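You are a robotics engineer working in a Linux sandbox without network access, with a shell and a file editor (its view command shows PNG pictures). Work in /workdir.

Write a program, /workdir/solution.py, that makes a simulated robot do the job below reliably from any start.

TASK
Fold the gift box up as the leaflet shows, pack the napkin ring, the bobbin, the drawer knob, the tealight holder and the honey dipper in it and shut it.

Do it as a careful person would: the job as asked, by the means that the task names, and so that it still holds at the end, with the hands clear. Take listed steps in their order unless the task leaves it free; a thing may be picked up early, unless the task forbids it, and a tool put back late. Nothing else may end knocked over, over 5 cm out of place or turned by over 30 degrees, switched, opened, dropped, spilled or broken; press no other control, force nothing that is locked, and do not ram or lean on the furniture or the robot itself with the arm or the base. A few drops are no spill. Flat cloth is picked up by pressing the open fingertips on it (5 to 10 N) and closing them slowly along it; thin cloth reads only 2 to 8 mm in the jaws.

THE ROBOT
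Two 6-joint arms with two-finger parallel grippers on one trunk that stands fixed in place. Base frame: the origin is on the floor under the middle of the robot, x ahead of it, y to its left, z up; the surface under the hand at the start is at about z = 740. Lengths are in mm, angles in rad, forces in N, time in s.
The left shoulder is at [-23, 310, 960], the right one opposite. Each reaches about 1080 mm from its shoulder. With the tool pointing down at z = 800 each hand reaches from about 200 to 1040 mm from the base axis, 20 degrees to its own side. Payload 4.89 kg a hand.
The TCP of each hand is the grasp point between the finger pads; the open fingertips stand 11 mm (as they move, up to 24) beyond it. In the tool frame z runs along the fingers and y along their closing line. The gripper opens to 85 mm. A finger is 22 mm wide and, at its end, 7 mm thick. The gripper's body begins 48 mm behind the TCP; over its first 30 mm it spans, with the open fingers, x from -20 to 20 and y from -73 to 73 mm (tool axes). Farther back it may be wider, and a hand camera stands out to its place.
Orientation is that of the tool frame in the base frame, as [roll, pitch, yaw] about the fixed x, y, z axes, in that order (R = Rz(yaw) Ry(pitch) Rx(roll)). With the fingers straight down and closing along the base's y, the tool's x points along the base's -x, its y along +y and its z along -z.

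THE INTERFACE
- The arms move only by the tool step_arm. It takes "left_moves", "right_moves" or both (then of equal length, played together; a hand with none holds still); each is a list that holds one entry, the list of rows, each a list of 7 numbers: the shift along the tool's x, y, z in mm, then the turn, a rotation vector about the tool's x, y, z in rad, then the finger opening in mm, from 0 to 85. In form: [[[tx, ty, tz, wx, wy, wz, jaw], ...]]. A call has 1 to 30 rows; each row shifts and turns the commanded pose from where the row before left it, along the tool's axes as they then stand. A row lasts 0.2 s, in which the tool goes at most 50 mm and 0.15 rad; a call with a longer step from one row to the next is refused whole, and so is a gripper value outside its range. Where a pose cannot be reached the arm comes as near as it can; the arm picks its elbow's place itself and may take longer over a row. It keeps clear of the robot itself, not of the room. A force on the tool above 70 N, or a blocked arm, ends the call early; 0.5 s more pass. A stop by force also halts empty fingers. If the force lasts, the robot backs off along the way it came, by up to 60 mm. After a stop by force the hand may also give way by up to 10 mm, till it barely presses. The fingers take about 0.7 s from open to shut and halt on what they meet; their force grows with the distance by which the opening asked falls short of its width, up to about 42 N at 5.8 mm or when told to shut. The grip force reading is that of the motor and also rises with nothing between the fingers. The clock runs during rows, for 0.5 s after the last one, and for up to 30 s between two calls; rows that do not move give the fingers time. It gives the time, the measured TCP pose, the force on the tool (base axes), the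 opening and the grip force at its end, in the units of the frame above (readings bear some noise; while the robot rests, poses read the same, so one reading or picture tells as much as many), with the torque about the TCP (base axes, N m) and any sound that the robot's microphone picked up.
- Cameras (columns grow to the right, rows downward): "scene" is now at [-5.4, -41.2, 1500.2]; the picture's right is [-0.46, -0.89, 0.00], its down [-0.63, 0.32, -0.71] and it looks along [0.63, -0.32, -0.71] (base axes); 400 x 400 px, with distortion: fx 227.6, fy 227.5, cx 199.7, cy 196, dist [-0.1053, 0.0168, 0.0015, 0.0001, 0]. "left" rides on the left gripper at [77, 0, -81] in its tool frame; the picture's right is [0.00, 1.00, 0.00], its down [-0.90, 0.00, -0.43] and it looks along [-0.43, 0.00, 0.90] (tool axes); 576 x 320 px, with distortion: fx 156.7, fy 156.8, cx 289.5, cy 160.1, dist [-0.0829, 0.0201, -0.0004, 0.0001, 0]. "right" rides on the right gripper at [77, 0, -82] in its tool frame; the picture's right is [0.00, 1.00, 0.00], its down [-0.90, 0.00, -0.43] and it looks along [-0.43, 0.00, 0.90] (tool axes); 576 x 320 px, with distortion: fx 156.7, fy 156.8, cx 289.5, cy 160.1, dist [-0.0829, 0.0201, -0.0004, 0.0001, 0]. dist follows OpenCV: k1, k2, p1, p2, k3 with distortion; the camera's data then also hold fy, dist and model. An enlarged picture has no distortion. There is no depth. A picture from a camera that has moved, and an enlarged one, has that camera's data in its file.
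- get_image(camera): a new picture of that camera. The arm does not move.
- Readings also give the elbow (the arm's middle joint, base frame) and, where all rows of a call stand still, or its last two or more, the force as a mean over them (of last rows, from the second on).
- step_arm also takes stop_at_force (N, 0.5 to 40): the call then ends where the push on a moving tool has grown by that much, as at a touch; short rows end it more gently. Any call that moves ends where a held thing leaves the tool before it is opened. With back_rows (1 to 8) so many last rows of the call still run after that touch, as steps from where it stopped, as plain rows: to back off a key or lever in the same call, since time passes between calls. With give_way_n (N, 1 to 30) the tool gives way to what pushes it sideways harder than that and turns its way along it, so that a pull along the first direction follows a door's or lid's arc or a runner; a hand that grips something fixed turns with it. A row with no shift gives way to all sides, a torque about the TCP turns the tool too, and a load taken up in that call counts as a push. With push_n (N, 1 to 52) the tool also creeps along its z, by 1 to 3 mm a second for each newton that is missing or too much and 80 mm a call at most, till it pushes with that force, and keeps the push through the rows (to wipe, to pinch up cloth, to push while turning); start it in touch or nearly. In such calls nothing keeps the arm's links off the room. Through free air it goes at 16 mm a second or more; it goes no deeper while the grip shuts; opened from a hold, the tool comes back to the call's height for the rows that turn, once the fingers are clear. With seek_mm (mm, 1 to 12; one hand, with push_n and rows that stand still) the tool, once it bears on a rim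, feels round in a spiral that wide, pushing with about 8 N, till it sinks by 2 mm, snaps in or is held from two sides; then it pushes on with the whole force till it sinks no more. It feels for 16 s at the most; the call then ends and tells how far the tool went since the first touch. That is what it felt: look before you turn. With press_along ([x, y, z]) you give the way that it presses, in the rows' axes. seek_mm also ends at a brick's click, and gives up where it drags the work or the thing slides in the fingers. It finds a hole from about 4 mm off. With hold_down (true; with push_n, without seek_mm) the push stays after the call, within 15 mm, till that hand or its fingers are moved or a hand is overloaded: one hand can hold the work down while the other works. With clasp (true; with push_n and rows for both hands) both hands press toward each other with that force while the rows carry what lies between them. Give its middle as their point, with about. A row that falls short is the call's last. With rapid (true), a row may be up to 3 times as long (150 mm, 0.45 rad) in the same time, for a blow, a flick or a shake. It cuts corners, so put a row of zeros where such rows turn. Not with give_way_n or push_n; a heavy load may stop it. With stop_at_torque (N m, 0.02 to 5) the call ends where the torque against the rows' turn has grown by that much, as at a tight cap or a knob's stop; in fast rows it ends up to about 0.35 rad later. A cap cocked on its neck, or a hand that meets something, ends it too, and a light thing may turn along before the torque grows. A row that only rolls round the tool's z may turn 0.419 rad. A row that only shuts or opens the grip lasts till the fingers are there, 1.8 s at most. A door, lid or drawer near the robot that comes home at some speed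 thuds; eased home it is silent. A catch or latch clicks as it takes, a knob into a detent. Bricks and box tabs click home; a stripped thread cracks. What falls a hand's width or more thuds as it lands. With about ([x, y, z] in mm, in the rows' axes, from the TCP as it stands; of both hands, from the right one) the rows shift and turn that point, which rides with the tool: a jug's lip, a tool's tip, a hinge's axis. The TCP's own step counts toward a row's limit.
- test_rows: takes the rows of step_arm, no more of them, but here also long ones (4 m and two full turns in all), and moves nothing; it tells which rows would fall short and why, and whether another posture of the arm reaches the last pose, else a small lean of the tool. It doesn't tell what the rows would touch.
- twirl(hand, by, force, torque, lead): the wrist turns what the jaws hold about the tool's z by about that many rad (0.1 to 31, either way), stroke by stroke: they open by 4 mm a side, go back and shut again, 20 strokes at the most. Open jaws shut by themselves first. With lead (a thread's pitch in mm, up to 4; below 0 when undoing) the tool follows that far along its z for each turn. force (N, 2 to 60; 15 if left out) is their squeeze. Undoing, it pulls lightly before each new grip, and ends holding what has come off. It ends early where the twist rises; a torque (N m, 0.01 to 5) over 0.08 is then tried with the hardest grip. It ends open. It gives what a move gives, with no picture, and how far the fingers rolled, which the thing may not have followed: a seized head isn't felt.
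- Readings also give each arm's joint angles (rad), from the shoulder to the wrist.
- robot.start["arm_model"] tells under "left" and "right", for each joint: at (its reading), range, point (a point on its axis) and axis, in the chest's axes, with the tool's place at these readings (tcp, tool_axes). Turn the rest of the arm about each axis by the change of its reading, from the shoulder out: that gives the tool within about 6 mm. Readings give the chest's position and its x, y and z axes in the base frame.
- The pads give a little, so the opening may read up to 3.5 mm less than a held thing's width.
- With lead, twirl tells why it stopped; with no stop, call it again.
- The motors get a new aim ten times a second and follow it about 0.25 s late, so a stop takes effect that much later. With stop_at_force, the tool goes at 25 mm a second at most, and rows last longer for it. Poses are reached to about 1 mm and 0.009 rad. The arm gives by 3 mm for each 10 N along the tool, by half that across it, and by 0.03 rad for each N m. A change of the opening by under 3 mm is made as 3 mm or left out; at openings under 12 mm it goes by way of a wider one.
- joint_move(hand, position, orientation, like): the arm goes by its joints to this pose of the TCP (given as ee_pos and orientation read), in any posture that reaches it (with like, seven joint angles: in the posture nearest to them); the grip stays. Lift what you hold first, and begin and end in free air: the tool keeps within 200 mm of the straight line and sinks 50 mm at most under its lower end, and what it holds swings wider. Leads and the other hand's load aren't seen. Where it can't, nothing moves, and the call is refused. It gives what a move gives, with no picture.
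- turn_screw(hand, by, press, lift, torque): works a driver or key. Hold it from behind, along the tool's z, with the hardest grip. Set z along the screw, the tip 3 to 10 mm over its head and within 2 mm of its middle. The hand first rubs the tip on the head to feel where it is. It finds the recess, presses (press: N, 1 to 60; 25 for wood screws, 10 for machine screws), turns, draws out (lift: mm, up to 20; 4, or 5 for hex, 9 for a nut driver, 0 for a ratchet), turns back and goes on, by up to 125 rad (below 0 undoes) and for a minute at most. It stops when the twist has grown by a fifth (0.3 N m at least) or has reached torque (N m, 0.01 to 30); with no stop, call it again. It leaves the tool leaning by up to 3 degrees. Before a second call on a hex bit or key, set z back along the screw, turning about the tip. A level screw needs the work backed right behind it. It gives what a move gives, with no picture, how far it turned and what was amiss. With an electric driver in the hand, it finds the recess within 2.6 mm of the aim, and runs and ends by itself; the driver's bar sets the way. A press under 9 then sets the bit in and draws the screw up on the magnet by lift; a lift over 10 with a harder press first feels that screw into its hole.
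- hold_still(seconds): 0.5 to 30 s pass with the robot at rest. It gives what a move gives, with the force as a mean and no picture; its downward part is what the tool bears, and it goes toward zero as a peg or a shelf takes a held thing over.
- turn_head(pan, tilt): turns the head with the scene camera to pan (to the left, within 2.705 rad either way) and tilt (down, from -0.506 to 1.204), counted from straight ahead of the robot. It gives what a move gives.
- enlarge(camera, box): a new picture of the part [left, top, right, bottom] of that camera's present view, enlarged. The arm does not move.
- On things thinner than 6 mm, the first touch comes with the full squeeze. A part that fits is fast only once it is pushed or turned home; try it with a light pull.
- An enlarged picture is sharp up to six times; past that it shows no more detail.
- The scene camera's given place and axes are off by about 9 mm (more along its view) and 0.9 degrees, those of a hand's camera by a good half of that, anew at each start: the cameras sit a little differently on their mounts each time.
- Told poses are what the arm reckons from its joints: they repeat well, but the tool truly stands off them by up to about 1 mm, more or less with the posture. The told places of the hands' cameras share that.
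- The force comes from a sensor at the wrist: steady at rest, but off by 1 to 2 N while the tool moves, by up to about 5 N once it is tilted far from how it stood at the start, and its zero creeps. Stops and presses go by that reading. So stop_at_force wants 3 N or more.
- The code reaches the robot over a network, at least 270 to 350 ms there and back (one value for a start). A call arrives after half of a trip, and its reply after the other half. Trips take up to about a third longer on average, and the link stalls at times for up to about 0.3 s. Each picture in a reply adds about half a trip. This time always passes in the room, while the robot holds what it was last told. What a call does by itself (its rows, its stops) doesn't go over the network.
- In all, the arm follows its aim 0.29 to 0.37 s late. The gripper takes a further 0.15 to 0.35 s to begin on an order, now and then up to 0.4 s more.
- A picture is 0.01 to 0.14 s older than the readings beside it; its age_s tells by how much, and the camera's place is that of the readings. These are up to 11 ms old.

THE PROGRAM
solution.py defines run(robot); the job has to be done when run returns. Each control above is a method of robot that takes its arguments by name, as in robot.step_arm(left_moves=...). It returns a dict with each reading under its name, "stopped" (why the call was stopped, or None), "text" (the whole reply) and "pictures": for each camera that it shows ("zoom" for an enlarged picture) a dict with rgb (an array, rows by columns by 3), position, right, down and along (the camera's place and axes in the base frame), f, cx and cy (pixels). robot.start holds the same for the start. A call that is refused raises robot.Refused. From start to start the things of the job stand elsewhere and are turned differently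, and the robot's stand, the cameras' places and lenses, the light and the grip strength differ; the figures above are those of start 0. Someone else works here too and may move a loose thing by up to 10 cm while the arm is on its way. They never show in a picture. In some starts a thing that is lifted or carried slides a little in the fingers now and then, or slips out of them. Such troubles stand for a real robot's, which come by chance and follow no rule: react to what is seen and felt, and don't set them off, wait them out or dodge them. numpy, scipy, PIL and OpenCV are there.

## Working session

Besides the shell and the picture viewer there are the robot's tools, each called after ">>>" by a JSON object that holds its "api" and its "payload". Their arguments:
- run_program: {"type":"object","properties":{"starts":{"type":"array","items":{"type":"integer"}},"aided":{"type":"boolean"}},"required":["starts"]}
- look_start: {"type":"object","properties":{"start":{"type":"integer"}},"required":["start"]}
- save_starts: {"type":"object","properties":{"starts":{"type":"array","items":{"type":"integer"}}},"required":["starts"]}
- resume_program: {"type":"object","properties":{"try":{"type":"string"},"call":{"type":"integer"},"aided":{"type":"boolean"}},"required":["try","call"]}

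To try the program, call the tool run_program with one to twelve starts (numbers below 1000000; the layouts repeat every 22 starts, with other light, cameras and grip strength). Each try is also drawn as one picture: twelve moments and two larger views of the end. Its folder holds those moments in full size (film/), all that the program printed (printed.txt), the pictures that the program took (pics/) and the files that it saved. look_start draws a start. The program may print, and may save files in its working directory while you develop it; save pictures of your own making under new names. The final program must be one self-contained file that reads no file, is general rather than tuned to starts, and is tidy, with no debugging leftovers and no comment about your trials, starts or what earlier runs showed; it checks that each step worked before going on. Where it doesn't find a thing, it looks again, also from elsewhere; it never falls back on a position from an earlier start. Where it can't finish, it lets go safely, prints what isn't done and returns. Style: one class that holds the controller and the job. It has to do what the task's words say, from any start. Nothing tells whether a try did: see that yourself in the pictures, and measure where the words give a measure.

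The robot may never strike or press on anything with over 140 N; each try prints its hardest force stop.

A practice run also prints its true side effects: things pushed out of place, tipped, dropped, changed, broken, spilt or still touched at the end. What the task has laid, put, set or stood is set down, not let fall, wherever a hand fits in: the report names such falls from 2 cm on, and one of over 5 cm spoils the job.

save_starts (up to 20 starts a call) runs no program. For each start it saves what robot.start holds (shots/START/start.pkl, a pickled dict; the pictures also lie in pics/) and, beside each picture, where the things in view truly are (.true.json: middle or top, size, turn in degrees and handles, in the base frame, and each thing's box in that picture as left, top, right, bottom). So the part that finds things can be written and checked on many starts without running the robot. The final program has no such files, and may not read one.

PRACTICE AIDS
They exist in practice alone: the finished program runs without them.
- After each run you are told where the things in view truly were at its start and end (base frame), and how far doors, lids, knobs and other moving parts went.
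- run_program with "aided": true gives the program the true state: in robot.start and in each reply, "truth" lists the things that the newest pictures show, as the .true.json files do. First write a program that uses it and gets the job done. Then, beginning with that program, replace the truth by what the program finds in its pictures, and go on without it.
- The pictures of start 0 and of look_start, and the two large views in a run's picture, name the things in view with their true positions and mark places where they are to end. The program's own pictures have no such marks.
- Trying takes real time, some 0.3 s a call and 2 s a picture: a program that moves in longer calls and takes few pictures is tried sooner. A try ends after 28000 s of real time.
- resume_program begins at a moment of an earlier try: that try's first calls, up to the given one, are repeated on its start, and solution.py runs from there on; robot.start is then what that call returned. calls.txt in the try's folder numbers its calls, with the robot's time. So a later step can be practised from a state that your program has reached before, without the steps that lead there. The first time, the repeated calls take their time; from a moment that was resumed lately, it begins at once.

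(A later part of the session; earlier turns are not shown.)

```bash
cd /workdir/src; cat a_see.py
```

```text
AROUND = unit([p for p in itertools.product((-1, 0, 1), repeat=3) if any(p)])


def camera_pose(view, mount):
    return view["place"] + view["axes"] @ mount[:3], view["axes"] @ Rotation.from_rotvec(mount[3:]).as_matrix()


def project(view, mount, points):
    """Columns and rows at which points show in a picture."""
    place, axes = camera_pose(view, mount)
    local = (points - place) @ axes
    return view["f"] * local[..., :2] / np.maximum(local[..., 2:], 5) + view["centre"]


def sample(image, pixels, border=0):
    pixels = np.clip(pixels, -1e4, 1e4).astype(np.float32)
    return cv2.remap(image, pixels[..., 0], pixels[..., 1], cv2.INTER_LINEAR, borderValue=border)


def shadow(view, mount, solids, scale=1):
    """The part of a picture that convex solids, given by their corners, cover."""
    place, axes = camera_pose(view, mount)
    mask = np.zeros(np.multiply(view["rgb"].shape[:2], scale), np.uint8)
    for corners in solids:
        corners = corners[(corners - place) @ axes[:, 2] > 12]
        if len(corners) > 2:
            pixels = (project(view, mount, corners) + 0.5) * scale - 0.5
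            cv2.fillConvexPoly(mask, cv2.convexHull(np.round(8 * pixels).astype(np.int32)), 1, shift=3)
    return mask


def warmth(rgb):
    """How far toward the brown of card and wood each pixel's colour lies; the table and the floor are at or below 0."""
    return (rgb[..., 0] - rgb[..., 2]) / (rgb.sum(-1) + 30)


def panel_solids(frames):
    return [np.vstack([outline_of(name, frames, z) for z in (0, CARD)]) for name in PANELS]


@functools.cache
def rim_points():
    """Points along the edges of both faces of each panel: its index, the point, and a point just further on."""
    rows = []
    for index, (*_, outline) in enumerate(PANELS.values()):
        for (a, b), z in itertools.product(zip(np.array(outline), np.roll(outline, 1, 0)), (0, CARD)):
            count = int(np.linalg.norm(b - a) / 4)
            for k in (np.arange(count) + 0.5) / max(count, 1):
                rows.append([index, *(a + k * (b - a)), z, *(a + k * (b - a) + unit(b - a)), z])
    rows = np.array(rows)
    return rows[:, 0].astype(int), rows[:, 1:4], rows[:, 4:]


def placed(frames, panels, points):
    rotations, shifts = (np.array([frames[name][k] for name in PANELS])[panels] for k in (0, 1))
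    return np.einsum("nij,nj->ni", rotations, points) + shifts


def match_outline(view, mount, frames, reach):
    """Pairs points on the box's outline with the card's edge, sought up to reach pixels off.

    Returns their indices among the rim points, outward normals and edge pixels, and how many points were sought.
    """
    panels, points, further = rim_points()
    pixels = project(view, mount, placed(frames, panels, points))
    along = project(view, mount, placed(frames, panels, further)) - pixels
    normals = unit(along[:, ::-1] * [1, -1] + 1e-9)
    cover = shadow(view, mount, panel_solids(frames), 3)

    def covered(offsets):
        return sample(cover, 3 * (pixels[:, None] + normals[:, None] * np.reshape(offsets, (-1, 1))) + 1, 1) > 0
    normals[covered([1.5])[:, 0]] *= -1
    keep = ~covered([0.6, 1.5, 3, 5]).any(1) & covered([-0.8, -1.5]).all(1) & (np.linalg.norm(along, axis=1) > 0.15)
    keep &= sample(view["clear"], pixels[:, None] + normals[:, None] * np.c_[[-3, 0, 3]]).all(1)
    index, pixels, normals = np.flatnonzero(keep), pixels[keep], normals[keep]
    if not len(index):
        return index, normals, pixels, 0
    steps = np.arange(-reach - 2, reach + 2.1, 0.5)
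    lines = pixels[:, None] + normals[:, None] * steps[:, None]
    colours, clear = sample(view["rgb"], lines), sample(view["clear"], lines)
    brown, warm = colours[..., 0] - colours[..., 2], warmth(colours)
    fall = brown[:, 2:-6] - brown[:, 6:-2]
    valid = (warm[:, :-8] - warm[:, 8:] > 0.07) & (warm[:, :-8] > 0.08) & (warm[:, 8:] < 0.09) & (clear[:, :-8] & clear[:, 8:] > 0)
    steps = steps[4:-4]
    peak = np.where(valid, fall * (1.3 - np.abs(steps) / reach), 0).argmax(1)
    near = np.abs(np.arange(len(steps)) - peak[:, None]) <= 4
    weights = np.maximum(fall - 0.5 * (fall * near).max(1, keepdims=True), 0) * near
    found = valid.any(1) & (weights.sum(1) > 0)
    offsets = (weights[found] @ steps) / weights[found].sum(1)
    return index[found], normals[found], pixels[found] + normals[found] * offsets[:, None], len(index)


CELL = 4.0
GRID = np.stack(np.meshgrid(np.arange(0, 1500, CELL), np.arange(-1100, 1100, CELL), indexing="ij"), -1)


def cell_of(points):
    """Column and row of level places on maps of the table."""
    return (np.asarray(points)[..., 1::-1] - GRID[0, 0, ::-1]) / CELL


def overhead(view, mount, height):
    """A picture laid onto the level plane at that height: its colours, and where the robot is not in the way."""
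    points = np.dstack([GRID, np.full(GRID.shape[:2], height)])
    pixels = project(view, mount, points)
    colours = sample(view["rgb"], pixels)
    steep = np.linalg.norm(GRID - view["place"][:2], axis=-1) < 2.2 * (view["place"][2] - height)
    return colours, (sample(view["clear"], pixels) > 0) & (colours.sum(-1) > 110) & steep


def footprint(folds, origin, axes, eye=None):
    """The cells of the table that the box covers, from above or as seen from eye."""
    mask = np.zeros(GRID.shape[:2], np.uint8)
    for corners in panel_solids(panel_frames(folds)):
        corners = corners @ axes.T + origin
        if eye is not None:
            corners = eye + (corners - eye) * (eye[2] - origin[2]) / np.maximum(eye[2] - corners[:, 2:], 50)
        cv2.fillConvexPoly(mask, cv2.convexHull(np.round(cell_of(corners)).astype(np.int32)), 1)
    return mask


def disc(radius):
    return cv2.getStructuringElement(cv2.MORPH_ELLIPSE, (2 * int(radius / CELL) + 1,) * 2)


def distance_from(mask):
    return CELL * cv2.distanceTransform((mask == 0).astype(np.uint8), cv2.DIST_L2, 5)


def search_box(views, mounts, folds, origin, headings):
    """Where the box, thought to be near origin, fits the pictures best: the share that agrees, origin and heading."""
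    votes = []
    for view in views:
        colours, seen = overhead(view, mounts[view["camera"]], origin[2])
        votes.append(np.pad(np.clip((warmth(colours) - 0.07) * 25, -1, 1) * seen, 120))
    column, row = np.round(cell_of(origin)).astype(int)
    best = (-np.inf,)
    for heading in headings:
        scores, total = 0, 0
        for view, vote in zip(views, votes):
            shape = np.pad(footprint(folds, origin, turn(UP, heading), view["place"]), 120)[row:row + 241, column:column + 241]
            stencil = np.where(shape, 1.0, -1.0 * (distance_from(shape) < 40)).astype(np.float32)
            scores, total = scores + cv2.matchTemplate(vote, stencil, cv2.TM_CCORR), total + np.abs(stencil).sum()
        best = max(best, (scores.max() / total, heading, *np.unravel_index(scores.argmax(), scores.shape)))
    return best[0], np.r_[GRID[best[2:]], origin[2]], best[1]


def bare_table(maps, near):
    """For each map how much each cell looks like the table's top, from 0 to 1, its colour taken around near."""
    looks = []
    for colours, seen in maps:
        weight = cv2.GaussianBlur(seen.astype(np.float32), (0, 0), 1.2)
        tint = cv2.GaussianBlur(warmth(colours) * seen, (0, 0), 1.2) / np.maximum(weight, 0.01)
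        around = tint[near & seen & (tint < 0.06)]
        if len(around) > 300:
            looks.append(np.where(weight > 0.9, np.clip(1 - (tint - np.percentile(around, 30)) / 0.04, 0, 1), np.nan))
    return np.array(looks)


def strongest_edge(looks, skip, headings):
    """The straight line along which the table most clearly begins: its inward normal and offset."""
    slopes = np.stack(np.gradient(looks, axis=(1, 2)), -1)
    slopes = np.nansum(slopes, 0) / np.maximum(np.isfinite(slopes).sum(0), 1)
    strong = (np.linalg.norm(slopes, axis=-1) > 0.06) & ~skip
    best = (0,)
    for heading in headings:
        normal = np.array([cos(heading), sin(heading)])
        votes = np.bincount(np.round(GRID[strong] @ normal / 2 + 1000).astype(int), slopes[strong] @ normal)
        votes = np.convolve(votes, [1, 2, 3, 4, 3, 2, 1], "same")
        best = max(best, (votes.max(), heading, 2.0 * (votes.argmax() - 1000)))
    return np.array([cos(best[1]), sin(best[1]), 0]), best[2]


def smoothed(values, weights, sigma):
    weights = weights.astype(np.float32)
    return cv2.GaussianBlur(values * weights, (0, 0), sigma) / np.maximum(cv2.GaussianBlur(weights, (0, 0), sigma), 1e-4)


def wood_in(view, mount, frames):
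    """The pixels of a picture that show wood rather than the table or the card."""
    tint, light = warmth(view["rgb"]), view["rgb"].sum(-1)
    card = shadow(view, mount, panel_solids(frames))
    clear = view["clear"] > 0
    inner = (cv2.erode(card, np.ones((7, 7))) > 0) & clear & (light > 110)
    wood = tint > np.percentile(tint[clear & (light > 110)], 10) + 0.09
    if inner.sum() > 200:
        plain = inner & (np.abs(tint - np.median(tint[inner])) < 0.025)
        for _ in range(2):
            usual = smoothed(light, plain, 14)
            plain &= light < 1.12 * usual
        unlike = (tint > np.median(tint[inner]) + 0.04) | (light > 1.17 * usual) | (light < 0.45 * usual)
        wood &= unlike | (cv2.dilate(card, np.ones((7, 7))) == 0)
    return wood


def wooden_things(views, mounts, frames, height, area):
    """What shows as wood at that height within an area of the table: centre, length, width, heading and colour of each."""
    corner, size = GRID[area].min(0) - 40, np.ptp(GRID[area], axis=0) + 80
    grid = corner + np.stack(np.meshgrid(np.arange(0, size[0], 1.5), np.arange(0, size[1], 1.5), indexing="ij"), -1)
    points = np.dstack([grid, np.full(grid.shape[:2], height)])
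    votes, seen, colours = 0, 0, 0
    for view in views:
        mount = mounts[view["camera"]]
        pixels, sight = project(view, mount, points), points - view["place"]
        weight = sample(view["clear"], pixels) * unit(sight)[..., 2] ** 2 / np.linalg.norm(sight, axis=-1)
        wood = cv2.morphologyEx(wood_in(view, mount, frames).astype(np.uint8), cv2.MORPH_CLOSE, np.ones((3, 3)))
        votes, seen = votes + weight * sample(wood.astype(np.float32), pixels), seen + weight
        colours = colours + weight[..., None] * sample(view["rgb"], pixels)
    mask, allowed = (votes > 0.6 * seen).astype(np.uint8), sample(area.astype(np.uint8), cell_of(grid))
    cut = cv2.dilate((seen == 0).astype(np.uint8), np.ones((5, 5)))
    mask = cv2.morphologyEx(mask, cv2.MORPH_OPEN, cv2.getStructuringElement(cv2.MORPH_ELLIPSE, (3, 3)))
    patches = []
    for contour in cv2.findContours(mask, cv2.RETR_EXTERNAL, cv2.CHAIN_APPROX_NONE)[0]:
        rows, columns = contour[:, 0, 1], contour[:, 0, 0]
        centre, sides, angle = cv2.minAreaRect(grid[rows, columns].astype(np.float32))
        if 24 < max(sides) < 150 and 12 < min(sides) < 75 and allowed[rows, columns].mean() > 0.8 and cut[rows, columns].mean() < 0.1:
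            inside = cv2.drawContours(np.zeros_like(mask), [contour], -1, 1, -1) > 0
            patches.append({"centre": np.array(centre), "length": max(sides) + 1.5, "width": min(sides) + 1.5,
                            "heading": angle + 90 * (sides[1] > sides[0]), "colour": np.median(colours[inside] / seen[inside, None], 0)})
    return patches


def unlikeness(name, patch):
    """How much a patch differs from a thing in size and colour; under 1 is a good likeness."""
    length, width, light, tint = THINGS[name]
    return np.linalg.norm([(patch["length"] - length - 7) / 16, (patch["width"] - width - 2) / 12,
                           np.log(patch["colour"].sum() / light) / 0.5, (warmth(patch["colour"]) - tint) / 0.12])


def capsule_of(name, centre, heading):
    """The ends and radius of a capsule around a thing, in the frame of its centre."""
    length, width = THINGS[name][:2]
    return centre + np.outer([-0.5, 0.5], (length - width) * level(heading)), width / 2
```

```bash
cd /workdir/src; cat b_motion.py
```

```text
class GiftBoxJob:
    """The controller of both arms, what it knows of the table, and the job."""

    def __init__(self, robot):
        self.robot = robot
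        self.reading = robot.start
        self.origin, self.axes = 740 * UP, np.eye(3)
        self.folds = dict.fromkeys(PANELS, 0.0)
        self.aim = {hand: self.base_pose(hand) for hand in HANDS}
        self.holder, self.spot = None, None
        self.mounts = {camera: np.zeros(6) for camera in (*HANDS, "scene")}
        self.edge, self.top, self.clutter = None, None, None
        self.things = {}
        self.clicks = 0

    # ----- readings and moves -----

    def to_base(self, pose):
        return self.origin + self.axes @ pose[0], self.axes @ pose[1], pose[2]

    def to_box(self, pose):
        return (pose[0] - self.origin) @ self.axes, self.axes.T @ pose[1], pose[2]

    def base_pose(self, hand):
        axes = Rotation.from_euler("xyz", self.reading[hand + "_orientation"]).as_matrix()
        return np.array(self.reading[hand + "_ee_pos"]), axes, float(np.clip(self.reading[hand + "_opening"], 0, 85))

    def pose(self, hand):
        return self.to_box(self.base_pose(hand))

    def aimed(self, hand):
        return self.to_box(self.aim[hand])

    def force(self, hand):
        return self.reading[hand + "_wrist_force"] @ self.axes

    def joints(self, hand, poses=None):
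        return joints_for(hand, [self.to_base(pose) for pose in poses or [self.pose(hand)]])

    def resync(self, hand):
        self.aim[hand] = (*self.base_pose(hand)[:2], self.aim[hand][2])

    def call(self, control, **arguments):
        reply = getattr(self.robot, control)(**arguments)
        if "left_ee_pos" in reply:
            self.reading = reply
        self.clicks += reply["text"].count("click")
        return reply

    def play(self, paths, **options):
        """Sends one row for each pose of each hand's path; returns why the robot stopped, if it did."""
        length = max(map(len, paths.values()))
        paths = {hand: path + path[-1:] * (length - len(path)) for hand, path in paths.items()}
        if self.holder in paths:
            self.holder = None
        first = 0
        while first < length:
            moves = {}
            for hand, path in paths.items():
                rows = []
                for pose in map(self.to_base, path[first:first + 30]):
                    place, axes, _ = self.aim[hand]
                    twist = Rotation.from_matrix(axes.T @ pose[1]).as_rotvec()
                    rows.append([float(v) for v in (*(pose[0] - place) @ axes, *twist, pose[2])])
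                    self.aim[hand] = pose
                moves[hand + "_moves"] = [rows]
            reply = self.call("step_arm", **moves, **options)
            stop, short = reply["stopped"], re.search("out of reach|f[ae]ll short", reply["text"])
            if not stop and not short:
                first += 30
                continue
            for hand in paths:
                self.resync(hand)
            if short:
                raise Trouble("a hand could not reach its place")
            if "left the tool" not in stop or options.get("rapid"):
                return stop
            first += int(re.search(r"row (\d+)", stop)[1]) - 1
            for hand, path in paths.items():
                lead = between(self.aimed(hand), [path[first]], 12)[:-1]
                if lead:
                    self.play({hand: lead})
        return None

    def stroke(self, hand, *legs, **options):
        """Moves a hand along legs, each the longest row and then the poses to go through."""
        path = [self.aimed(hand)]
        for step, *poses in legs:
            path += between(path[-1], poses, step)
        return self.play({hand: path[1:]}, **options)

    # ----- keeping clear -----

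    def obstacles(self, *states, without=None):
        """Capsules around the things and along the edges of raised panels, also in further states of the folds."""
        ends = [np.zeros((2, 3))]
        for state in ({}, *states):
            frames = panel_frames({**self.folds, **state})
            for name in PANELS:
                corners = outline_of(name, frames)
                if corners[:, 2].max() > 8:
                    corners = corners @ self.axes.T + self.origin
                    ends += list(np.stack([corners, np.roll(corners, 1, 0)], 1))
                    if name == "lid":
                        ends += [corners[[0, 2]], corners[[1, 3]]]
        capsules = [(edge, 2) for edge in np.unique(np.round(ends), axis=0)]
        capsules += [capsule_of(name, *place) for name, place in self.things.items() if name != without]
        return np.array([c[0] for c in capsules]), np.array([c[1] for c in capsules])

    def room(self, q, ends, obstacles=None):
        """How far each posture stays from joint stops, the arm itself, its stand, the table and what is on it."""
        high = ends[..., 2] - self.origin[2]
        stand = np.maximum(ends[..., 0] - 160, ends[..., 2] - 797) - RADII[:, None]
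        rooms = [400 * np.minimum(q - JOINT_LOW, JOINT_HIGH - q).min(1), 100 * q[:, 2] - 10,
                 stand[:, 3:].min((1, 2)), (high - RADII[:, None])[:, :FINGERS - 2].min((1, 2)),
                 gaps(ends[:, 6:11], RADII[6:11], ends[:, [0, 1, 3]], RADII[[0, 1, 3]])]
        if self.clutter is not None:
            away = sample(self.clutter, cell_of(np.nan_to_num(ends)).reshape(len(q), -1, 2), 500).reshape(high.shape)
            rooms.append((np.maximum(0.87 * away + 0.5 * np.maximum(high - 30, 0), high - 330) - RADII[:, None]).min((1, 2)))
        if obstacles is not None:
            rooms.append(gaps(ends[:, GRIPPER:], RADII[GRIPPER:], *obstacles))
        return np.nan_to_num(np.min(rooms, 0), nan=-99)

    def postures(self, hand, poses, obstacles=None):
        """Joint angles, shape and room of an arm for each pose."""
        q = self.joints(hand, poses)
        shapes = arm_shape(hand, q, [pose[2] for pose in poses])[2]
        return q, shapes, self.room(q, shapes, obstacles)

    def workable(self, hand, ways, obstacles=None):
        """For each way (a list of poses) that a hand can follow: its index, shapes, room and the travel to its start."""
        found, now = [], self.joints(hand)[0]
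        q, shapes, rooms = self.postures(hand, [pose for way in ways for pose in way], obstacles)
        for index, rows in enumerate(np.split(np.arange(len(q)), np.cumsum([len(way) for way in ways])[:-1])):
            if rooms[rows].min() > 0 and np.abs(np.diff(q[rows], axis=0)).max(initial=0) < 2:
                found.append((index, shapes[rows], rooms[rows].min(), np.abs(q[rows[0]] - now).max()))
        return found

    def choose(self, ways, costs=None, hands=HANDS, obstacles=None):
        """The hand and the way of working alone that leave the most room for the least cost and travel."""
        scores = [(min(room, 24) - effort - (0 if costs is None else costs[index]), hand, index)
                  for hand in hands for index, _, room, effort in self.workable(hand, ways, obstacles)]
        if not scores:
            raise Trouble("neither hand can work there")
        return max(scores)[1:]

    def is_free(self, courses, standing, jaws, obstacles):
        """Whether the hands can follow these courses at the same time while the rest stand as given."""
        length = max(map(len, courses.values()))
        shapes, least = {}, []
        for hand in HANDS:
            q = np.vstack([standing[hand], *courses.get(hand, [])])
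            q = np.column_stack([np.interp(np.arange(0, length + 0.1, 1 / 3), range(len(q)), c) for c in q.T])
            shapes[hand] = arm_shape(hand, q, jaws[hand])[2]
            if hand in courses:
                tips = shapes[hand][:, FINGERS:, 0, 2].min(1) - self.origin[2] - 45
                least.append(np.minimum(self.room(q, shapes[hand], obstacles), tips))
        least.append(gaps(shapes["left"], RADII, shapes["right"], RADII))
        return all(room.min() >= min(14, room[0] - 2, room[-1] - 2) for room in least)

    def route(self, hand, standing, goal, jaws, obstacles):
        """A free course for one hand, straight or by way of one other posture."""
        start = standing[hand]
        middle = (start + goal) / 2
        ways = [[start, goal]]
        for back, pan, blend in itertools.product((0.2, 0.45, 0.8), (0, -0.3, -0.7, 0.3), (middle, start, goal)):
            ways.append([start, np.r_[(middle + [pan, -back, 0.3 * back, -0.7 * back, 0, 0])[:5], blend[5]], goal])
        for way in ways:
            course = joint_course(hand, way)
            if self.is_free({hand: course}, standing, jaws, obstacles):
                return course
        return None

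    def resting(self, hand):
        """A pose high on the hand's own side, out of the other hand's way."""
        return self.to_box((np.array([400, -560.0 * SIDE[hand], 1130]), tool_axes(-UP, y=Y), self.aim[hand][2]))

    def travel(self, goals):
        """Takes hands through free air to their goal poses, together where they can."""
        if self.holder in goals:
            self.let_go()
        obstacles = self.obstacles()
        jaws = {hand: max(self.aim[hand][2], goals.get(hand, self.aim[hand])[2]) for hand in HANDS}
        start = {hand: self.joints(hand)[0] for hand in HANDS}
        ends = {hand: self.joints(hand, [pose])[0] for hand, pose in goals.items()}
        if any(np.isnan(q).any() for q in ends.values()):
            raise Trouble("a place is out of reach")
        stages = [{hand: joint_course(hand, [start[hand], q]) for hand, q in ends.items()}]
        if not self.is_free(stages[0], start, jaws, obstacles) or self.meet({**start, **ends}, jaws):
            orders = [[(hand, ends[hand]) for hand in order] for order in itertools.permutations(ends)]
            for hand in HANDS:
                if hand != self.holder and OTHER[hand] in ends:
                    aside = (hand, self.joints(hand, [self.resting(hand)])[0])
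                    orders.append([aside, (OTHER[hand], ends[OTHER[hand]])] + [(hand, ends.get(hand))] * (hand in ends))
            for order in orders:
                standing, stages = dict(start), []
                for hand, q in order:
                    course = self.route(hand, standing, q, jaws, obstacles)
                    standing[hand] = q
                    if course is None or self.meet(standing, jaws):
                        break
                    stages.append({hand: course})
                else:
                    break
            else:
                raise Trouble("there is no free way for the arms")
        for stage in stages:
            paths = {}
            for hand, course in stage.items():
                tcp, axes, _ = arm_shape(hand, np.vstack([course, course[-1]]))
                paths[hand] = [self.to_box((*pose, goals.get(hand, self.aim[hand])[2])) for pose in zip(tcp, axes)]
            stop = self.play(paths, rapid=True)
            if stop:
                raise Trouble("a move was stopped: " + stop)
            for hand in stage:
                if np.linalg.norm(self.base_pose(hand)[0] - self.aim[hand][0]) > 2:
                    self.resync(hand)

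    @staticmethod
    def meet(standing, jaws):
        left, right = (arm_shape(hand, standing[hand], jaws[hand])[2] for hand in HANDS)
        return gaps(left, RADII, right, RADII)[0] < 0

    # ----- one hand holds, the other works -----

    def let_go(self):
        hand = self.holder
        if hand:
            self.resync(hand)
            self.stroke(hand, (30, hover(self.aimed(hand), 85)))
            self.resync(hand)

    def press(self, hand, force):
        along = [float(v) for v in -UP @ self.aim[hand][1]]
        self.play({hand: [self.aimed(hand)] * 3}, push_n=force, hold_down=True, press_along=along)
        self.resync(hand)
        self.holder = hand
        if self.force(hand)[2] < 0.5 * force - 4:
            raise Trouble("the holding hand found nothing to press on")

    def plan(self, ways, costs, spots, sweeps):
        """Chooses a hand, a way to work (a list of poses) and a new pose for the other hand to hold in, if it needs one."""
        best, obstacles = (0, None), self.obstacles(*sweeps)
        holds = [touching(np.array([*spot, CARD]), axes) for spot in spots for axes in HOLDING]
        for hand in HANDS:
            works, other = self.workable(hand, ways), OTHER[hand]
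            if not works:
                continue
            options = list(holds)
            if self.holder == other and np.linalg.norm(self.spot[:2] - spots, axis=1).min() < 12:
                options.append((*self.pose(other)[:2], 0))
            q, shape, room = self.postures(other, options)
            _, above, room_above = self.postures(other, [hover(pose, 85) for pose in options])
            room = np.minimum(room, room_above)
            keep = np.flatnonzero(room > 0)
            if not len(keep):
                continue
            room = np.minimum(room[keep], self.room(q[keep], shape[keep], obstacles) + 8)
            keep, room = keep[room > 0], room[room > 0]
            effort = np.where(keep < len(holds), 3 + np.abs(q[keep] - self.joints(other)).max(1), 0)
            for index, work, work_room, work_effort in works:
                if not len(keep) or 100 + min(work_room, 24) - work_effort - costs[index] < best[0]:
                    continue
                apart = np.minimum(gaps(shape[keep, None], RADII, work[None], RADII).min(1), gaps(above[keep], RADII, work[:1], RADII))
                least = np.minimum(np.minimum(room, apart - 6), work_room)
                score = np.where(least > 0, 100 + np.minimum(least, 24) - effort - work_effort - costs[index], 0)
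                if score.max() > best[0]:
                    k = keep[score.argmax()]
                    best = (score.max(), (hand, index, options[k] if k < len(holds) else None))
                    self.note = least[score.argmax()]
        if best[1] is None:
            raise Trouble("the two hands find no room to work together")
        return best[1]

    def set_up(self, way, options, spots, force, sweeps=(), cost=lambda option: 0):
        """Puts one hand down on the box and the other at the start of way(option); returns that hand and option."""
        ways = [way(option) for option in options]
        for _ in range(4):
            hand, index, hold = self.plan(ways, [cost(option) for option in options], spots, sweeps)
            other = OTHER[hand]
            self.travel({hand: ways[index][0], **({other: hover(hold, 85)} if hold else {})})
            if not hold or self.locate() < 12:
                break
        else:
            raise Trouble("the box does not stay in its place")
        if hold:
            self.stroke(other, (40, hover(hold, 70), shifted(hold, 14 * UP)), (10, shifted(hold, 2 * UP)))
            self.spot = contact(hold)
        if hold or self.force(other)[2] < force - 8:
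            self.press(other, force)
        return hand, options[index]
```

```bash
cd /workdir/src; cat c_eyes.py
```

```text
    # ----- seeing -----

    def look(self, camera):
        """A picture with its camera's place, and the part of it that the arms leave clear."""
        picture = self.call("enlarge", camera=camera, box=FRAMING[camera])["pictures"]["zoom"]
        view = {"camera": camera, "rgb": cv2.GaussianBlur(picture["rgb"].astype(np.float32), (0, 0), 0.7),
                "place": np.array(picture["position"]), "f": picture["f"], "centre": np.array([picture["cx"], picture["cy"]]),
                "axes": np.column_stack([picture[key] for key in ("right", "down", "along")])}
        solids = []
        for hand in HANDS:
            ends = arm_shape(hand, self.joints(hand), self.aim[hand][2] and self.reading[hand + "_opening"])[2][0]
            first = FINGERS - 2 if hand == camera else 0
            solids += [(pair[:, None] + (radius + 4) * AROUND).reshape(-1, 3) for pair, radius in zip(ends[first:], RADII[first:])]
        view["clear"] = 1 - shadow(view, self.mounts[camera], solids)
        return view

    def view_of(self, target, distance, sight=-UP, wide=None, hands=HANDS):
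        """Takes a hand to where its camera sees target, as nearly as can be along sight, and looks."""
        poses = [(target - distance * axes @ SIGHT - axes @ CAMERA, axes, 85) for axes in LOOKING]
        costs = np.array([np.degrees(np.arccos(min(1, pose[1] @ SIGHT @ unit(sight)))) / 5 for pose in poses])
        costs += 0 if wide is None else np.array([4 - 4 * pose[1][:, 1] @ wide for pose in poses])
        found, obstacles = [], self.obstacles()
        for hand in (hand for hand in hands if hand != self.holder):
            q, shapes, room = self.postures(hand, poses, obstacles)
            room = np.minimum(room, shapes[:, FINGERS:, 0, 2].min(1) - self.origin[2] - 50)
            if self.holder:
                room = np.minimum(room, gaps(shapes, RADII, arm_shape(self.holder, self.joints(self.holder))[2], RADII))
            effort = np.abs(q - self.joints(hand)).max(1)
            found += [(costs[k] + effort[k], hand, k) for k in np.flatnonzero(room > 18)]
        for _, hand, k in sorted(found)[:6]:
            try:
                self.travel({hand: poses[k], **({} if self.holder else {OTHER[hand]: self.resting(OTHER[hand])})})
                return self.look(hand)
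            except Trouble:
                continue
        return None

    def frames(self, folds=None, origin=None, axes=None):
        """The panels' turns and shifts into the base frame."""
        origin, axes = (self.origin, self.axes) if origin is None else (origin, axes)
        return {name: (axes @ rotation, origin + axes @ shift) for name, (rotation, shift) in panel_frames(folds or self.folds).items()}

    def fit_box(self, views, loose=(), calibrate=False):
        """Fits the box's place and folds to its outline in the views; keeps the result if the outline bears it out."""
        names = [] if calibrate else list(PANELS)[1:]
        cameras = sorted({view["camera"] for view in views}) if calibrate else []
        spread = np.r_[40, 40, 1.5 if calibrate else 0.01, 8, [15 if n in loose else 3 if abs(self.folds[n]) > 8 else 0.7 for n in names],
                       np.tile([5, 5, 5, 0.01, 0.01, 0.01], len(cameras))]
        panels, points, _ = rim_points()

        def state(x):
            x = x * spread
            folds = {**self.folds, **{name: self.folds[name] + change for name, change in zip(names, x[4:])}}
            mounts = {**self.mounts, **dict(zip(cameras, x[4 + len(names):].reshape(-1, 6)))}
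            return folds, self.origin + x[:3], turn(UP, x[3]) @ self.axes, mounts

        def misses(x):
            *box, mounts = state(x)
            frames = self.frames(*box)
            return np.concatenate([((project(view, mounts[view["camera"]], placed(frames, panels[k], points[k])) - edge) * normals).sum(1)
                                   for view, (k, normals, edge, _) in zip(views, matches)])
        x = np.zeros(len(spread))
        for reach in (14, 8, 4, 3):
            *box, mounts = state(x)
            matches = [match_outline(view, mounts[view["camera"]], self.frames(*box), reach) for view in views]
            miss = misses(x)
            slopes = np.column_stack([(misses(x + step) - miss) / 1e-3 for step in 1e-3 * np.eye(len(x))])
            for _ in range(5):
                weights = 0.3 / (1 + (miss / (0.25 * reach)) ** 2)
                certainty = slopes.T @ (slopes * weights[:, None]) + np.eye(len(x))
                step = np.linalg.solve(certainty, slopes.T @ (weights * miss) + x)
                x, miss = x - step, miss - slopes @ step
        doubt = spread * np.sqrt(np.diag(np.linalg.inv(certainty)))
        agreed = [(np.abs(part) < 1.3).sum() for part in np.split(miss, np.cumsum([len(m[0]) for m in matches])[:-1])]
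        self.note = (list(zip(agreed, [m[3] for m in matches])), doubt[[0, 1, 3]], [doubt[4 + names.index(n)] for n in loose])
        if any(count < 0.55 * m[3] - 12 for count, m in zip(agreed, matches)) or sum(agreed) < 50 or (doubt[[0, 1, 3]] > [1, 1, 0.6]).any():
            return False
        if any(doubt[4 + names.index(name)] > 4 for name in loose):
            return False
        self.folds, self.origin, self.axes, self.mounts = state(x)
        return True

    def seek_box(self, views, span):
        """Finds the box afresh in the views, turned by up to span either way."""
        for step in (4, 2):
            headings = heading_of(self.axes[:, 0]) + np.arange(-span, span + 1, step)
            share, origin, heading = search_box(views, self.mounts, self.folds, self.origin, headings)
            if share < 0.25:
                return False
            self.origin, self.axes, span = origin, turn(UP, heading), 4
        return True

    def locate(self, afresh=False):
        """Looks where the box is, if need be from farther off; returns how far it was from where it was thought to be."""
        corners = outline_of("base", panel_frames({}))
        before = corners @ self.axes.T + self.origin
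        if not afresh and self.fit_box([self.look(hand) for hand in HANDS]):
            return np.linalg.norm(corners @ self.axes.T + self.origin - before, axis=1).max()
        self.let_go()
        for sight, distance in ((-UP, 400), (Y - 2 * UP, 380), (X - 2 * UP, 440), (-Y - 2 * UP, 380)):
            view = self.view_of(80 * Y, distance, sight, Y)
            if view and (self.fit_box([view]) or self.seek_box([view], 40) and self.fit_box([view])):
                return np.inf
        raise Trouble("the box is not to be seen")

    def measure(self, name, guess):
        """Looks at a panel against the table and takes its angle, and the box's place with it."""
        self.folds[name] = guess
        point, out, _ = crease_of(name)
        if "ear" in name:
            point, sights = np.sign(point) * [75, 98, 0], [0.8 * np.sign(point) * [1, 1, 0] - 0.8 * UP, out - 0.45 * UP]
        else:
            sights = [out - UP, np.cross(out, UP) + out - UP, np.cross(UP, out) + out - UP]
        for sight in sights:
            view = self.view_of(point * [1, 1, 0] + 25 * UP, 250, sight)
            if view:
                self.folds[name] = self.scan_fold(view, name)
                if self.fit_box([view], [name]):
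                    return self.folds[name]
        self.locate(afresh=True)
        return self.folds[name]

    def scan_fold(self, view, name):
        """The angle of a panel at which the box covers the card in a picture best."""
        card = np.clip((warmth(view["rgb"]) - 0.06) * 30, -1, 1) * view["clear"] * (view["rgb"].sum(-1) > 110)
        angles = self.folds[name] + np.arange(-100, 51, 5)
        scores = [(shadow(view, self.mounts[view["camera"]], panel_solids(self.frames({**self.folds, name: a}))) * card).sum() for a in angles]
        return angles[np.argmax(scores - 2 * np.abs(angles - self.folds[name]))]

    def survey(self):
        """Finds the blank, learns from it how the cameras sit, and maps the table."""
        self.origin = self.origin + 700 * X
        for pan in (None, 0.0, 0.7, -0.7):
            if pan is not None:
                self.travel({hand: self.resting(hand) for hand in HANDS})
                self.call("turn_head", pan=pan, tilt=0.75)
            glances = [self.look(camera) for camera in ("scene", *HANDS)]
            if not self.seek_box(glances, 180):
                continue
            views = []
            for hand, (y, distance, sight, wide) in itertools.product(HANDS, SURVEY):
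                views.append(self.view_of(y * Y, distance, np.array(sight), np.array(wide), [hand]))
            views = [view for view in views if view] + [self.look("scene")]
            if self.seek_box(views, 40) and self.fit_box(views, calibrate=True):
                self.map_table(views)
                return self.find_things(THINGS, views)
        raise Trouble("the blank is not to be seen")

    def map_table(self, views):
        """Maps the table's front edge, its free top, and how far each place is from other things that stand on it."""
        apart = distance_from(footprint(self.folds, self.origin, self.axes))
        looks = bare_table([overhead(view, self.mounts[view["camera"]], self.origin[2]) for view in views], (apart > 20) & (apart < 150))
        bare = np.nansum(looks, 0) > 0.45 * np.isfinite(looks).sum(0)
        labels = cv2.connectedComponents(cv2.morphologyEx(bare.astype(np.uint8), cv2.MORPH_OPEN, disc(10)) | (apart < 16))[1]
        top = labels == labels[apart == 0][0]
        self.edge = normal, offset = strongest_edge(looks, (apart < 25) | (apart > 400) | (distance_from(top) > 20), np.arange(-80, 80, 0.5))
        depth, along = GRID @ normal[:2] - offset, GRID @ np.cross(UP, normal)[:2]
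        beyond = (depth < 8) | (along < np.percentile(along[top & (depth > 30)], 1) + 8)
        free = cv2.morphologyEx((top | beyond).astype(np.uint8), cv2.MORPH_CLOSE, disc(45))
        self.top = (free > 0) & ~beyond
        self.clutter = distance_from(1 - free) - distance_from(free)

    def spot_things(self, views, area):
        patches = wooden_things(views, self.mounts, self.frames(), self.origin[2] + 13, area)
        return [{**patch, "centre": np.r_[patch["centre"], self.origin[2] + 13]} for patch in patches]

    def find_things(self, names, views=()):
        """Looks over the table until each of these things is found."""
        views = list(views)
        for x, y in ((100, -330), (0, 0), (220, -330), (0, -450), (0, 330), (250, 0), (-100, -330)):
            views += [view for view in [self.view_of(np.array([x, y, 0]), 360)] if view]
            others = [place[0] for name, place in self.things.items() if name not in names]
            patches = [patch for patch in self.spot_things(views, distance_from(self.top) < 20)
                       if all(np.linalg.norm(patch["centre"] - other) > 18 for other in others)]
            costs = np.array([[unlikeness(name, patch) + np.linalg.norm(patch["centre"] - self.origin) / 1000 for patch in patches] for name in names])
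            rows, columns = linear_sum_assignment(costs)
            self.note = costs[rows, columns]; self.S('things %s' % self.note)
            if len(rows) == len(names) and costs[rows, columns].max() < 2.6 + 0.1 * len(views):
                self.things.update({name: (patches[k]["centre"], patches[k]["heading"]) for name, k in zip(names, columns)})
                return
        raise Trouble("not all the things are to be seen")

    def refind(self, name, views, reach=45):
        """Takes a thing's place from close views; returns how far it was from where it was thought to be."""
        centre, heading = self.things[name]
        others = [place[0] for other, place in self.things.items() if other != name]
        patches = [patch for patch in self.spot_things(views, np.linalg.norm(GRID - centre[:2], axis=-1) < reach + THINGS[name][0] / 2 + 12)
                   if all(np.linalg.norm(patch["centre"] - other) > 18 for other in others)]
        costs = [unlikeness(name, patch) + np.linalg.norm(patch["centre"] - centre) / reach for patch in patches]
        self.note = costs
        if min(costs, default=9) > 3:
            return np.inf
        patch = patches[np.argmin(costs)]
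        self.things[name] = patch["centre"], patch["heading"]
        return np.linalg.norm(capsule_of(name, *self.things[name])[0][:, None] - capsule_of(name, centre, heading)[0], axis=-1).min(1).max()
```

```bash
cd /workdir/src; cat c_fold.py
```

```text
    # ----- folding -----

    def prise(self, hand, crease, width, axes, push):
        """Lifts a flat panel by friction on its edge, so that it stays a little way up; returns its crease as felt."""
        point, out, _ = crease
        at = functools.partial(beside, crease, axes)
        self.stroke(hand, (40, at(width + 7, 12)), (8, at(width + 7, 3)))
        on_table = self.overhang(point + width * out) < -5 and self.stroke(hand, (1.5, at(width + 7, -7)), stop_at_force=3)
        floor = self.pose(hand)[0][2] - TIP - point[2] - 1.2 if on_table else -0.8
        self.S('floor %.1f' % floor)
        for _ in range(4):
            short = push / 3
            self.stroke(hand, (10, at(width + 6, floor)), (4, at(width - short, floor)))
            short += np.clip((push - self.force(hand) @ out) / 1.7, -5, 8)
            self.stroke(hand, (3, at(width - short, floor)))
            self.S('push')
            error = (self.pose(hand)[0] - crease[0]) @ out - 9 - width
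            crease, short = (crease[0] + error * out, out, UP), short + error
            at = functools.partial(beside, crease, axes)
            self.stroke(hand, (20, *[at((width - short) * cos(a), floor + (width - 0.7 * short) * sin(a))
                                     for a in (4, 10, 17, 25, 34, 45)]))
            self.S('t45')
            lifted = self.force(hand) @ out > 0.25 * push
            self.stroke(hand, (12, at(0.75 * width, 0.6 * width), at(width + 4, 0.3 * width), at(width + 4, 1)))
            self.S('rest')
            if lifted:
                return crease
        raise Trouble("a panel could not be lifted off the table")

    def overhang(self, point):
        """How far a place stands out over the table's front edge."""
        normal, offset = self.edge
        return offset - normal @ (self.origin + self.axes @ point)

    def fold_panel(self, name, top, dwell, spots):
        """Raises a side, a wing or the flap and folds it over to the angle top, from where it springs back."""
        width, push = (48.1, 23) if "side" in name else (40.3, 28)
        radius, sweeps = width - 11, [{name: 90}, {name: 140}]
        creases = [crease_of(name, along=along) for along in (0, -35, 35)]
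        hanging = [crease for crease in creases if self.overhang(crease[0] + width * crease[1]) > 22]
        if hanging:
            def from_below(option):
                crease, axes = option
                start = touching(crease[0] + crease[1] * (width + 16) - 14 * UP, axes, UP - crease[1])
                return [hover(start), start, *pushing(crease, radius, (60, top - 15), axes)]
            options = [(crease, leaning(heading_of(crease[1]) + swing, 35, spin))
                       for crease, swing, spin in itertools.product(hanging, (0, 30, -30), (180, 0, 90, -90))]
            hand, (crease, axes) = self.set_up(from_below, options, spots, 25, sweeps)
            start = from_below((crease, axes))[1]
            legs = [(35, start), (10, shifted(start, -24 * crease[1])), (8, *pushing(crease, radius, range(0, 90, 11), axes))]
        else:
            def from_above(option):
                return [beside(*option, width + 7, 75), beside(*option, width + 7, 0), *pushing(option[0], radius, (90, top), option[1])]
            options = [(crease, tool_axes(-UP, x=way * crease[1])) for crease in creases for way in (1, -1)]
            hand, (crease, axes) = self.set_up(from_above, options, spots, min(50, 1.8 * push), sweeps)
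            if self.folds[name] < 12:
                crease = self.prise(hand, crease, width, axes, push)
            at = functools.partial(beside, crease, axes)
            legs = [(30, at(width + 4, 1)), (6, *[at(width * cos(a) - 5, width * (sin(a) - 0.3)) for a in (19, 28, 37, 46, 55)]),
                    (8, at(0.3 * width, 0.85 * radius))]
        self.stroke(hand, *legs, (8, *pushing(crease, radius, [*range(90, top, 11), top], axes)))
        self.S('top')
        if dwell:
            self.call("hold_still", seconds=dwell)
        back = pushing(crease, radius, range(top - 20, 50, -20), axes)
        self.stroke(hand, (16, *back), (30, hover(back[-1], 90)))
        self.S('back')
        self.measure(name, 0.55 * top)

    def fold_ear(self, name, dwell):
        """Leans the side out so that its ear swings clear of the card below, creases the ear and sets the side square."""
        point, out, _ = crease_of(name)
        corner, inward = np.sign(point) * [96.5, 98, 0], -np.sign(point) * X
        first, top = int(min(self.folds[name], 0)) - 20, 172

        def swung(way, angle):
            normal = cos(angle) * inward - sin(angle) * out
            lean, high = np.interp(angle, [0, 100, 150], [12, 20, 0]), np.interp(angle, [0, 120], [8, 18])
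            axes = tool_axes(sin(lean) * normal - cos(lean) * UP, x=way * inward)
            return pushing((corner + high * UP, out, inward), 42, [angle], axes)[0]

        def poses(way):
            inside = touching(corner - 70 * out + 22 * inward + 30 * UP, tool_axes(-UP, x=way * inward), -inward)
            return [hover(inside), inside, *[swung(way, a) for a in (first, 45, 90, 130, top)]]
        spots = [(x, -np.sign(point[1]) * y) for x in (-40, 0, 40) for y in (0, 35, 70)]
        hand, way = self.set_up(poses, (1, -1), spots, 25, [{name: 90}, {name: 140}])
        inside, outside = poses(way)[1:3]
        self.stroke(hand, (30, inside), (7, shifted(inside, -26 * inward)), (20, inside), (45, hover(inside), hover(outside)),
                    (35, outside), (14, *[swung(way, a) for a in (*range(first + 15, top, 18), top)]))
        self.S('top')
        self.call("hold_still", seconds=dwell)
        back = [swung(way, a) for a in (140, 115, 90, 65)]
        away = touching(corner - 28 * out - 20 * inward + 34 * UP, inside[1], inward)
        self.stroke(hand, (20, *back), (45, hover(back[-1]), hover(away)), (35, away), (7, shifted(away, 20.5 * inward)),
                    (20, away), (45, hover(away)))
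        self.S('off')
        self.measure(name, 90)

    def raise_front_wall(self):
        """Lifts the front wall by the inner wall's edge, stands it up and bends its top over."""
        point, out, _ = crease_of("front wall")

        def poses(axes):
            return [beside((point, out), axes, *place) for place in ((108, 75), (108, 0), (0, 85), (-40, 35))]
        hand, axes = self.set_up(poses, [tool_axes(-UP, x=way * out) for way in (1, -1)], REAR_SPOTS, 40)
        point = self.prise(hand, (point + 50 * out, out, UP), 51, axes, 21)[0] - 50 * out
        at = functools.partial(beside, (point, out), axes)
        by_edge = [at(95 * cos(a), 95 * sin(a) - np.interp(a, [5, 30, 60], [9, 10, 14])) for a in (5, 8, 11, *range(15, 56, 5))]
        by_face = [at(radius * cos(a), radius * sin(a)) for a, radius in ((58, 85), (68, 86), (78, 87), (88, 88), (98, 88))]
        self.stroke(hand, (8, *by_edge), (10, *by_face)); self.S('up')
        over = [at(-radius * sin(a), 47.8 + radius * cos(a)) for a, radius in ((35, 44), (50, 43), (65, 42), (85, 41))]
        down = [at(-22 - radius * sin(a), 47.8 + radius * cos(a)) for a, radius in ((95, 20), (110, 21), (125, 22), (140, 23))]
        self.stroke(hand, (5, *over, *down)); self.S('over')
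        self.call("hold_still", seconds=5)
        self.stroke(hand, (14, at(-42, 50), at(-20, 70), at(10, 90), at(30, 115))); self.S('off')
        self.folds.update({"front wall": 52, "wall top": 57})
        self.measure("inner wall", 28)

    def roll_inner_wall(self):
        """Takes the front wall between the fingers, rolls the inner wall down and presses its tabs home."""
        point, out, _ = crease_of("front wall")

        def astride(way, far, high, lean, jaw):
            across, along = UP * sin(lean) - out * cos(lean), -out * sin(lean) - UP * cos(lean)
            return point + out * far + UP * high + across * jaw / 2 - along * tip_length(jaw), tool_axes(along, y=way * across), jaw

        def rolled(way, angle):
            lean, radius = np.interp(angle, [70, 170], [40, 0]), np.interp(angle, [70, 170], [36, 40])
            far = 7.7 + radius * sin(angle) - 1.5 * cos(angle)
            return astride(way, 1, 48.5 + radius * cos(angle) + 1.5 * sin(angle) - far * sin(lean) / cos(lean), lean, far / cos(lean))

        def poses(way):
            return [astride(way, 80, 80, 40, 85), astride(way, 34, 23, 40, 85), rolled(way, 70), rolled(way, 170)]
        hand, way = self.set_up(poses, (1, -1), REAR_SPOTS, 38)
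        clicks = self.clicks
        self.stroke(hand, (20, astride(way, 48, 30, 40, 85)),
                    (8, *[astride(way, *place, 40, 85) for place in ((34, 23), (24, 26), (12, 33), (1, 38))]),
                    (4, astride(way, 1, 42, 40, 72), astride(way, 1, 42, 40, 60), astride(way, 1, 40, 40, 55)))
        self.S('on')
        self.stroke(hand, (4, *[rolled(way, a) for a in (70, 78, 86, 95, 105, 115, 125, 135, 145, 150, 155, 159, 162, 166, 170)]))
        self.S('rolled')
        shut = (*astride(way, 1.5, 7, 0, 9.7)[:2], 0)
        self.stroke(hand, (4, *[shut] * 4)); self.S('squeeze')
        for lift in (3, 5, 7, 9):
            self.stroke(hand, (1, *[shifted(shut, 3 * out + lift * UP)] * 3)); self.S('lift')
            if self.reading[hand + "_opening"] < 12:
                break
        self.stroke(hand, (2, *[shifted(shut, 1.5 * out - 4 * UP)] * 3)); self.S('down')
        wide, top = (shut[0] + 4 * UP, shut[1], 30), touching(np.array([0, -97.5, 50]), shut[1])
        self.stroke(hand, (4, *[(*self.aimed(hand)[:2], 30)] * 4), (10, wide), (25, hover(wide, 66), *[hover(top, 66)] * 4),
                    (8, shifted(top, 4 * UP)), (2, shifted(top, -10 * UP)))
        self.S('pressed')
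        self.stroke(hand, (15, hover(top, 90)))
        self.S('off')
        self.folds.update(dict.fromkeys(("front wall", "wall top", "inner wall"), 90))
        self.measure("front wall", 90)
        return self.clicks - clicks

    def raise_lid(self):
        """Takes the lid by a wing and stands it up, which creases the back wall, and eases it back to where it rests."""
        def pinch(option, angle, jaw, back=0):
            name, way, slant = option
            side, bend = np.sign(PANELS[name][1][0]), 12 * min(1, angle / 25)
            rotation, shift = panel_frames({**self.folds, "back wall": angle - bend, "lid": bend})[name]
            axes = rotation @ tool_axes(-side * cos(slant) * X - sin(slant) * Y, y=way * UP)
            return rotation @ [side * 124, 300, CARD / 2] + shift - back * axes[:, 2], axes, jaw

        def poses(option):
            return [pinch(option, 0, 30, 70), *[pinch(option, a, 30) for a in (0, 35, 70, 102)]]
        options = list(itertools.product(("right lid wing", "left lid wing"), (1, -1), (45, 30)))
        hand, option = self.set_up(poses, options, FRONT_SPOTS, 25, [{"back wall": 50}, {"back wall": 90, "lid": 12}])
        at = functools.partial(pinch, option)
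        self.stroke(hand, (30, at(0, 30), at(0, 0), at(0, 0))); self.S('pinched')
        self.stroke(hand, (30, *[at(a, 0) for a in (4, 10, *range(18, 91, 8), 96, 102)])); self.S('up')
        self.call("hold_still", seconds=3)
        self.stroke(hand, (30, *[at(a, 0) for a in range(94, 45, -8)], at(46, 30), at(46, 30), at(46, 30, 70))); self.S('off')
        self.measure("back wall", 34)

    def shut_lid(self):
        """One hand brings the lid over and backs the box; the other tucks the flap in and presses the lid home."""
        def behind(option, angle, radius):
            spin, swing = option
            tilt, steep = np.interp(angle, [60, 130], [45, 30]), max(angle, 45)
            across = upward(180 - tilt)
            axes = turn(across, swing) @ leaning(90, tilt, spin)
            point = crease_of("back wall")[0] + 47.9 * upward(min(angle, 90)) + 193 * upward(angle) + 1.5 * upward(angle - 90)
            thick = 7 * np.clip(0.5 + 3 * across @ upward(steep + 90), 0, 1)
            return point - (193 - radius) * upward(steep) - (40 + thick) * across - tip_length(80) * axes[:, 2], axes, 80

        def upward(angle):
            return cos(angle) * Y + sin(angle) * UP

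        def tucking(axes, lid, angle):
            return pushing(crease_of("lid flap", {"back wall": 90, "lid": lid}), 20, [angle], axes)[0]

        def backing(axes):
            return touching(np.array([0, -104, 40]), axes, Y)

        def pressing(axes, y, z):
            return touching(np.array([0, y, z]), axes)
        self.let_go()
        low = min(24, self.folds["back wall"] - 10)
        backs = list(itertools.product((90, -90), (0, 20, -20, 35, -35)))
        fronts = [turn(Y, swing) @ leaning(270, 30, spin) for spin, swing in itertools.product((0, 180), (0, 20, -20, 35, -35))]
        back_ways = [[shifted(behind(option, low, 165), 60 * Y + 90 * UP), shifted(behind(option, low, 165), 60 * Y),
                      *[behind(option, *step) for step in ((low, 165), (60, 165), (105, 165), (108, 65), (164, 69))]] for option in backs]
        front_ways = [[hover(backing(axes), 90), backing(axes), tucking(axes, 72, 50), pressing(axes, -75, 50)] for axes in fronts]
        for _ in range(4):
            scores = []
            for hand in HANDS:
                for a, b in itertools.product(self.workable(hand, back_ways), self.workable(OTHER[hand], front_ways)):
                    room = min(a[2], b[2], gaps(a[1][:, None], RADII, b[1][None], RADII).min())
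                    if room > 0:
                        scores.append((min(room, 24) - 0.2 * (abs(backs[a[0]][1]) + 100 * abs(fronts[b[0]][0, 2])) - a[3] - b[3], hand, a[0], b[0]))
            if not scores:
                raise Trouble("the two hands find no room to shut the lid")
            _, hand, back, front = max(scores)
            other, axes, at = OTHER[hand], fronts[front], functools.partial(behind, backs[back])
            self.note = (hand, backs[back], front, max(scores)[0]); self.S('shut %s' % (self.note,))
            self.travel({hand: back_ways[back][0], other: front_ways[front][0]})
            if self.locate() < 12:
                break
        self.stroke(other, (30, backing(axes)))
        self.stroke(hand, (25, *back_ways[back][1:3], *[at(a, 165) for a in range(33, 106, 9)]),
                    (14, *[at(*step) for step in ((108, 65), (117, 65), (126, 65), (135, 66), (145, 67), (155, 68), (162, 69))]),
                    (6, at(164, 69)))
        self.S('over')
        self.stroke(other, (20, shifted(backing(axes), -35 * Y), shifted(tucking(axes, 72, 50), 5 * UP - 40 * Y), tucking(axes, 72, 50)),
                    (6, *[tucking(axes, 72, a) for a in (65, 80, 92, 100, 108)]))
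        self.S('tucked')
        lids = (74, 76, 78, 79, 80, 81)
        self.play({hand: [at(92 + lid, 69) for lid in lids], other: [tucking(axes, lid, 108) for lid in lids]})
        self.S('in')
        self.stroke(other, (8, shifted(self.aimed(other), -22 * Y)), (25, pressing(axes, -130, 105), pressing(axes, -75, 105)),
                    (8, pressing(axes, -75, 50)))
        self.S('home')
        self.play({h: between(self.aimed(h), [shifted(self.aimed(h), 60 * UP)], 12) for h in HANDS})
        self.folds.update({"back wall": 90, "lid flap": 90})
        self.measure("lid", 90)
```

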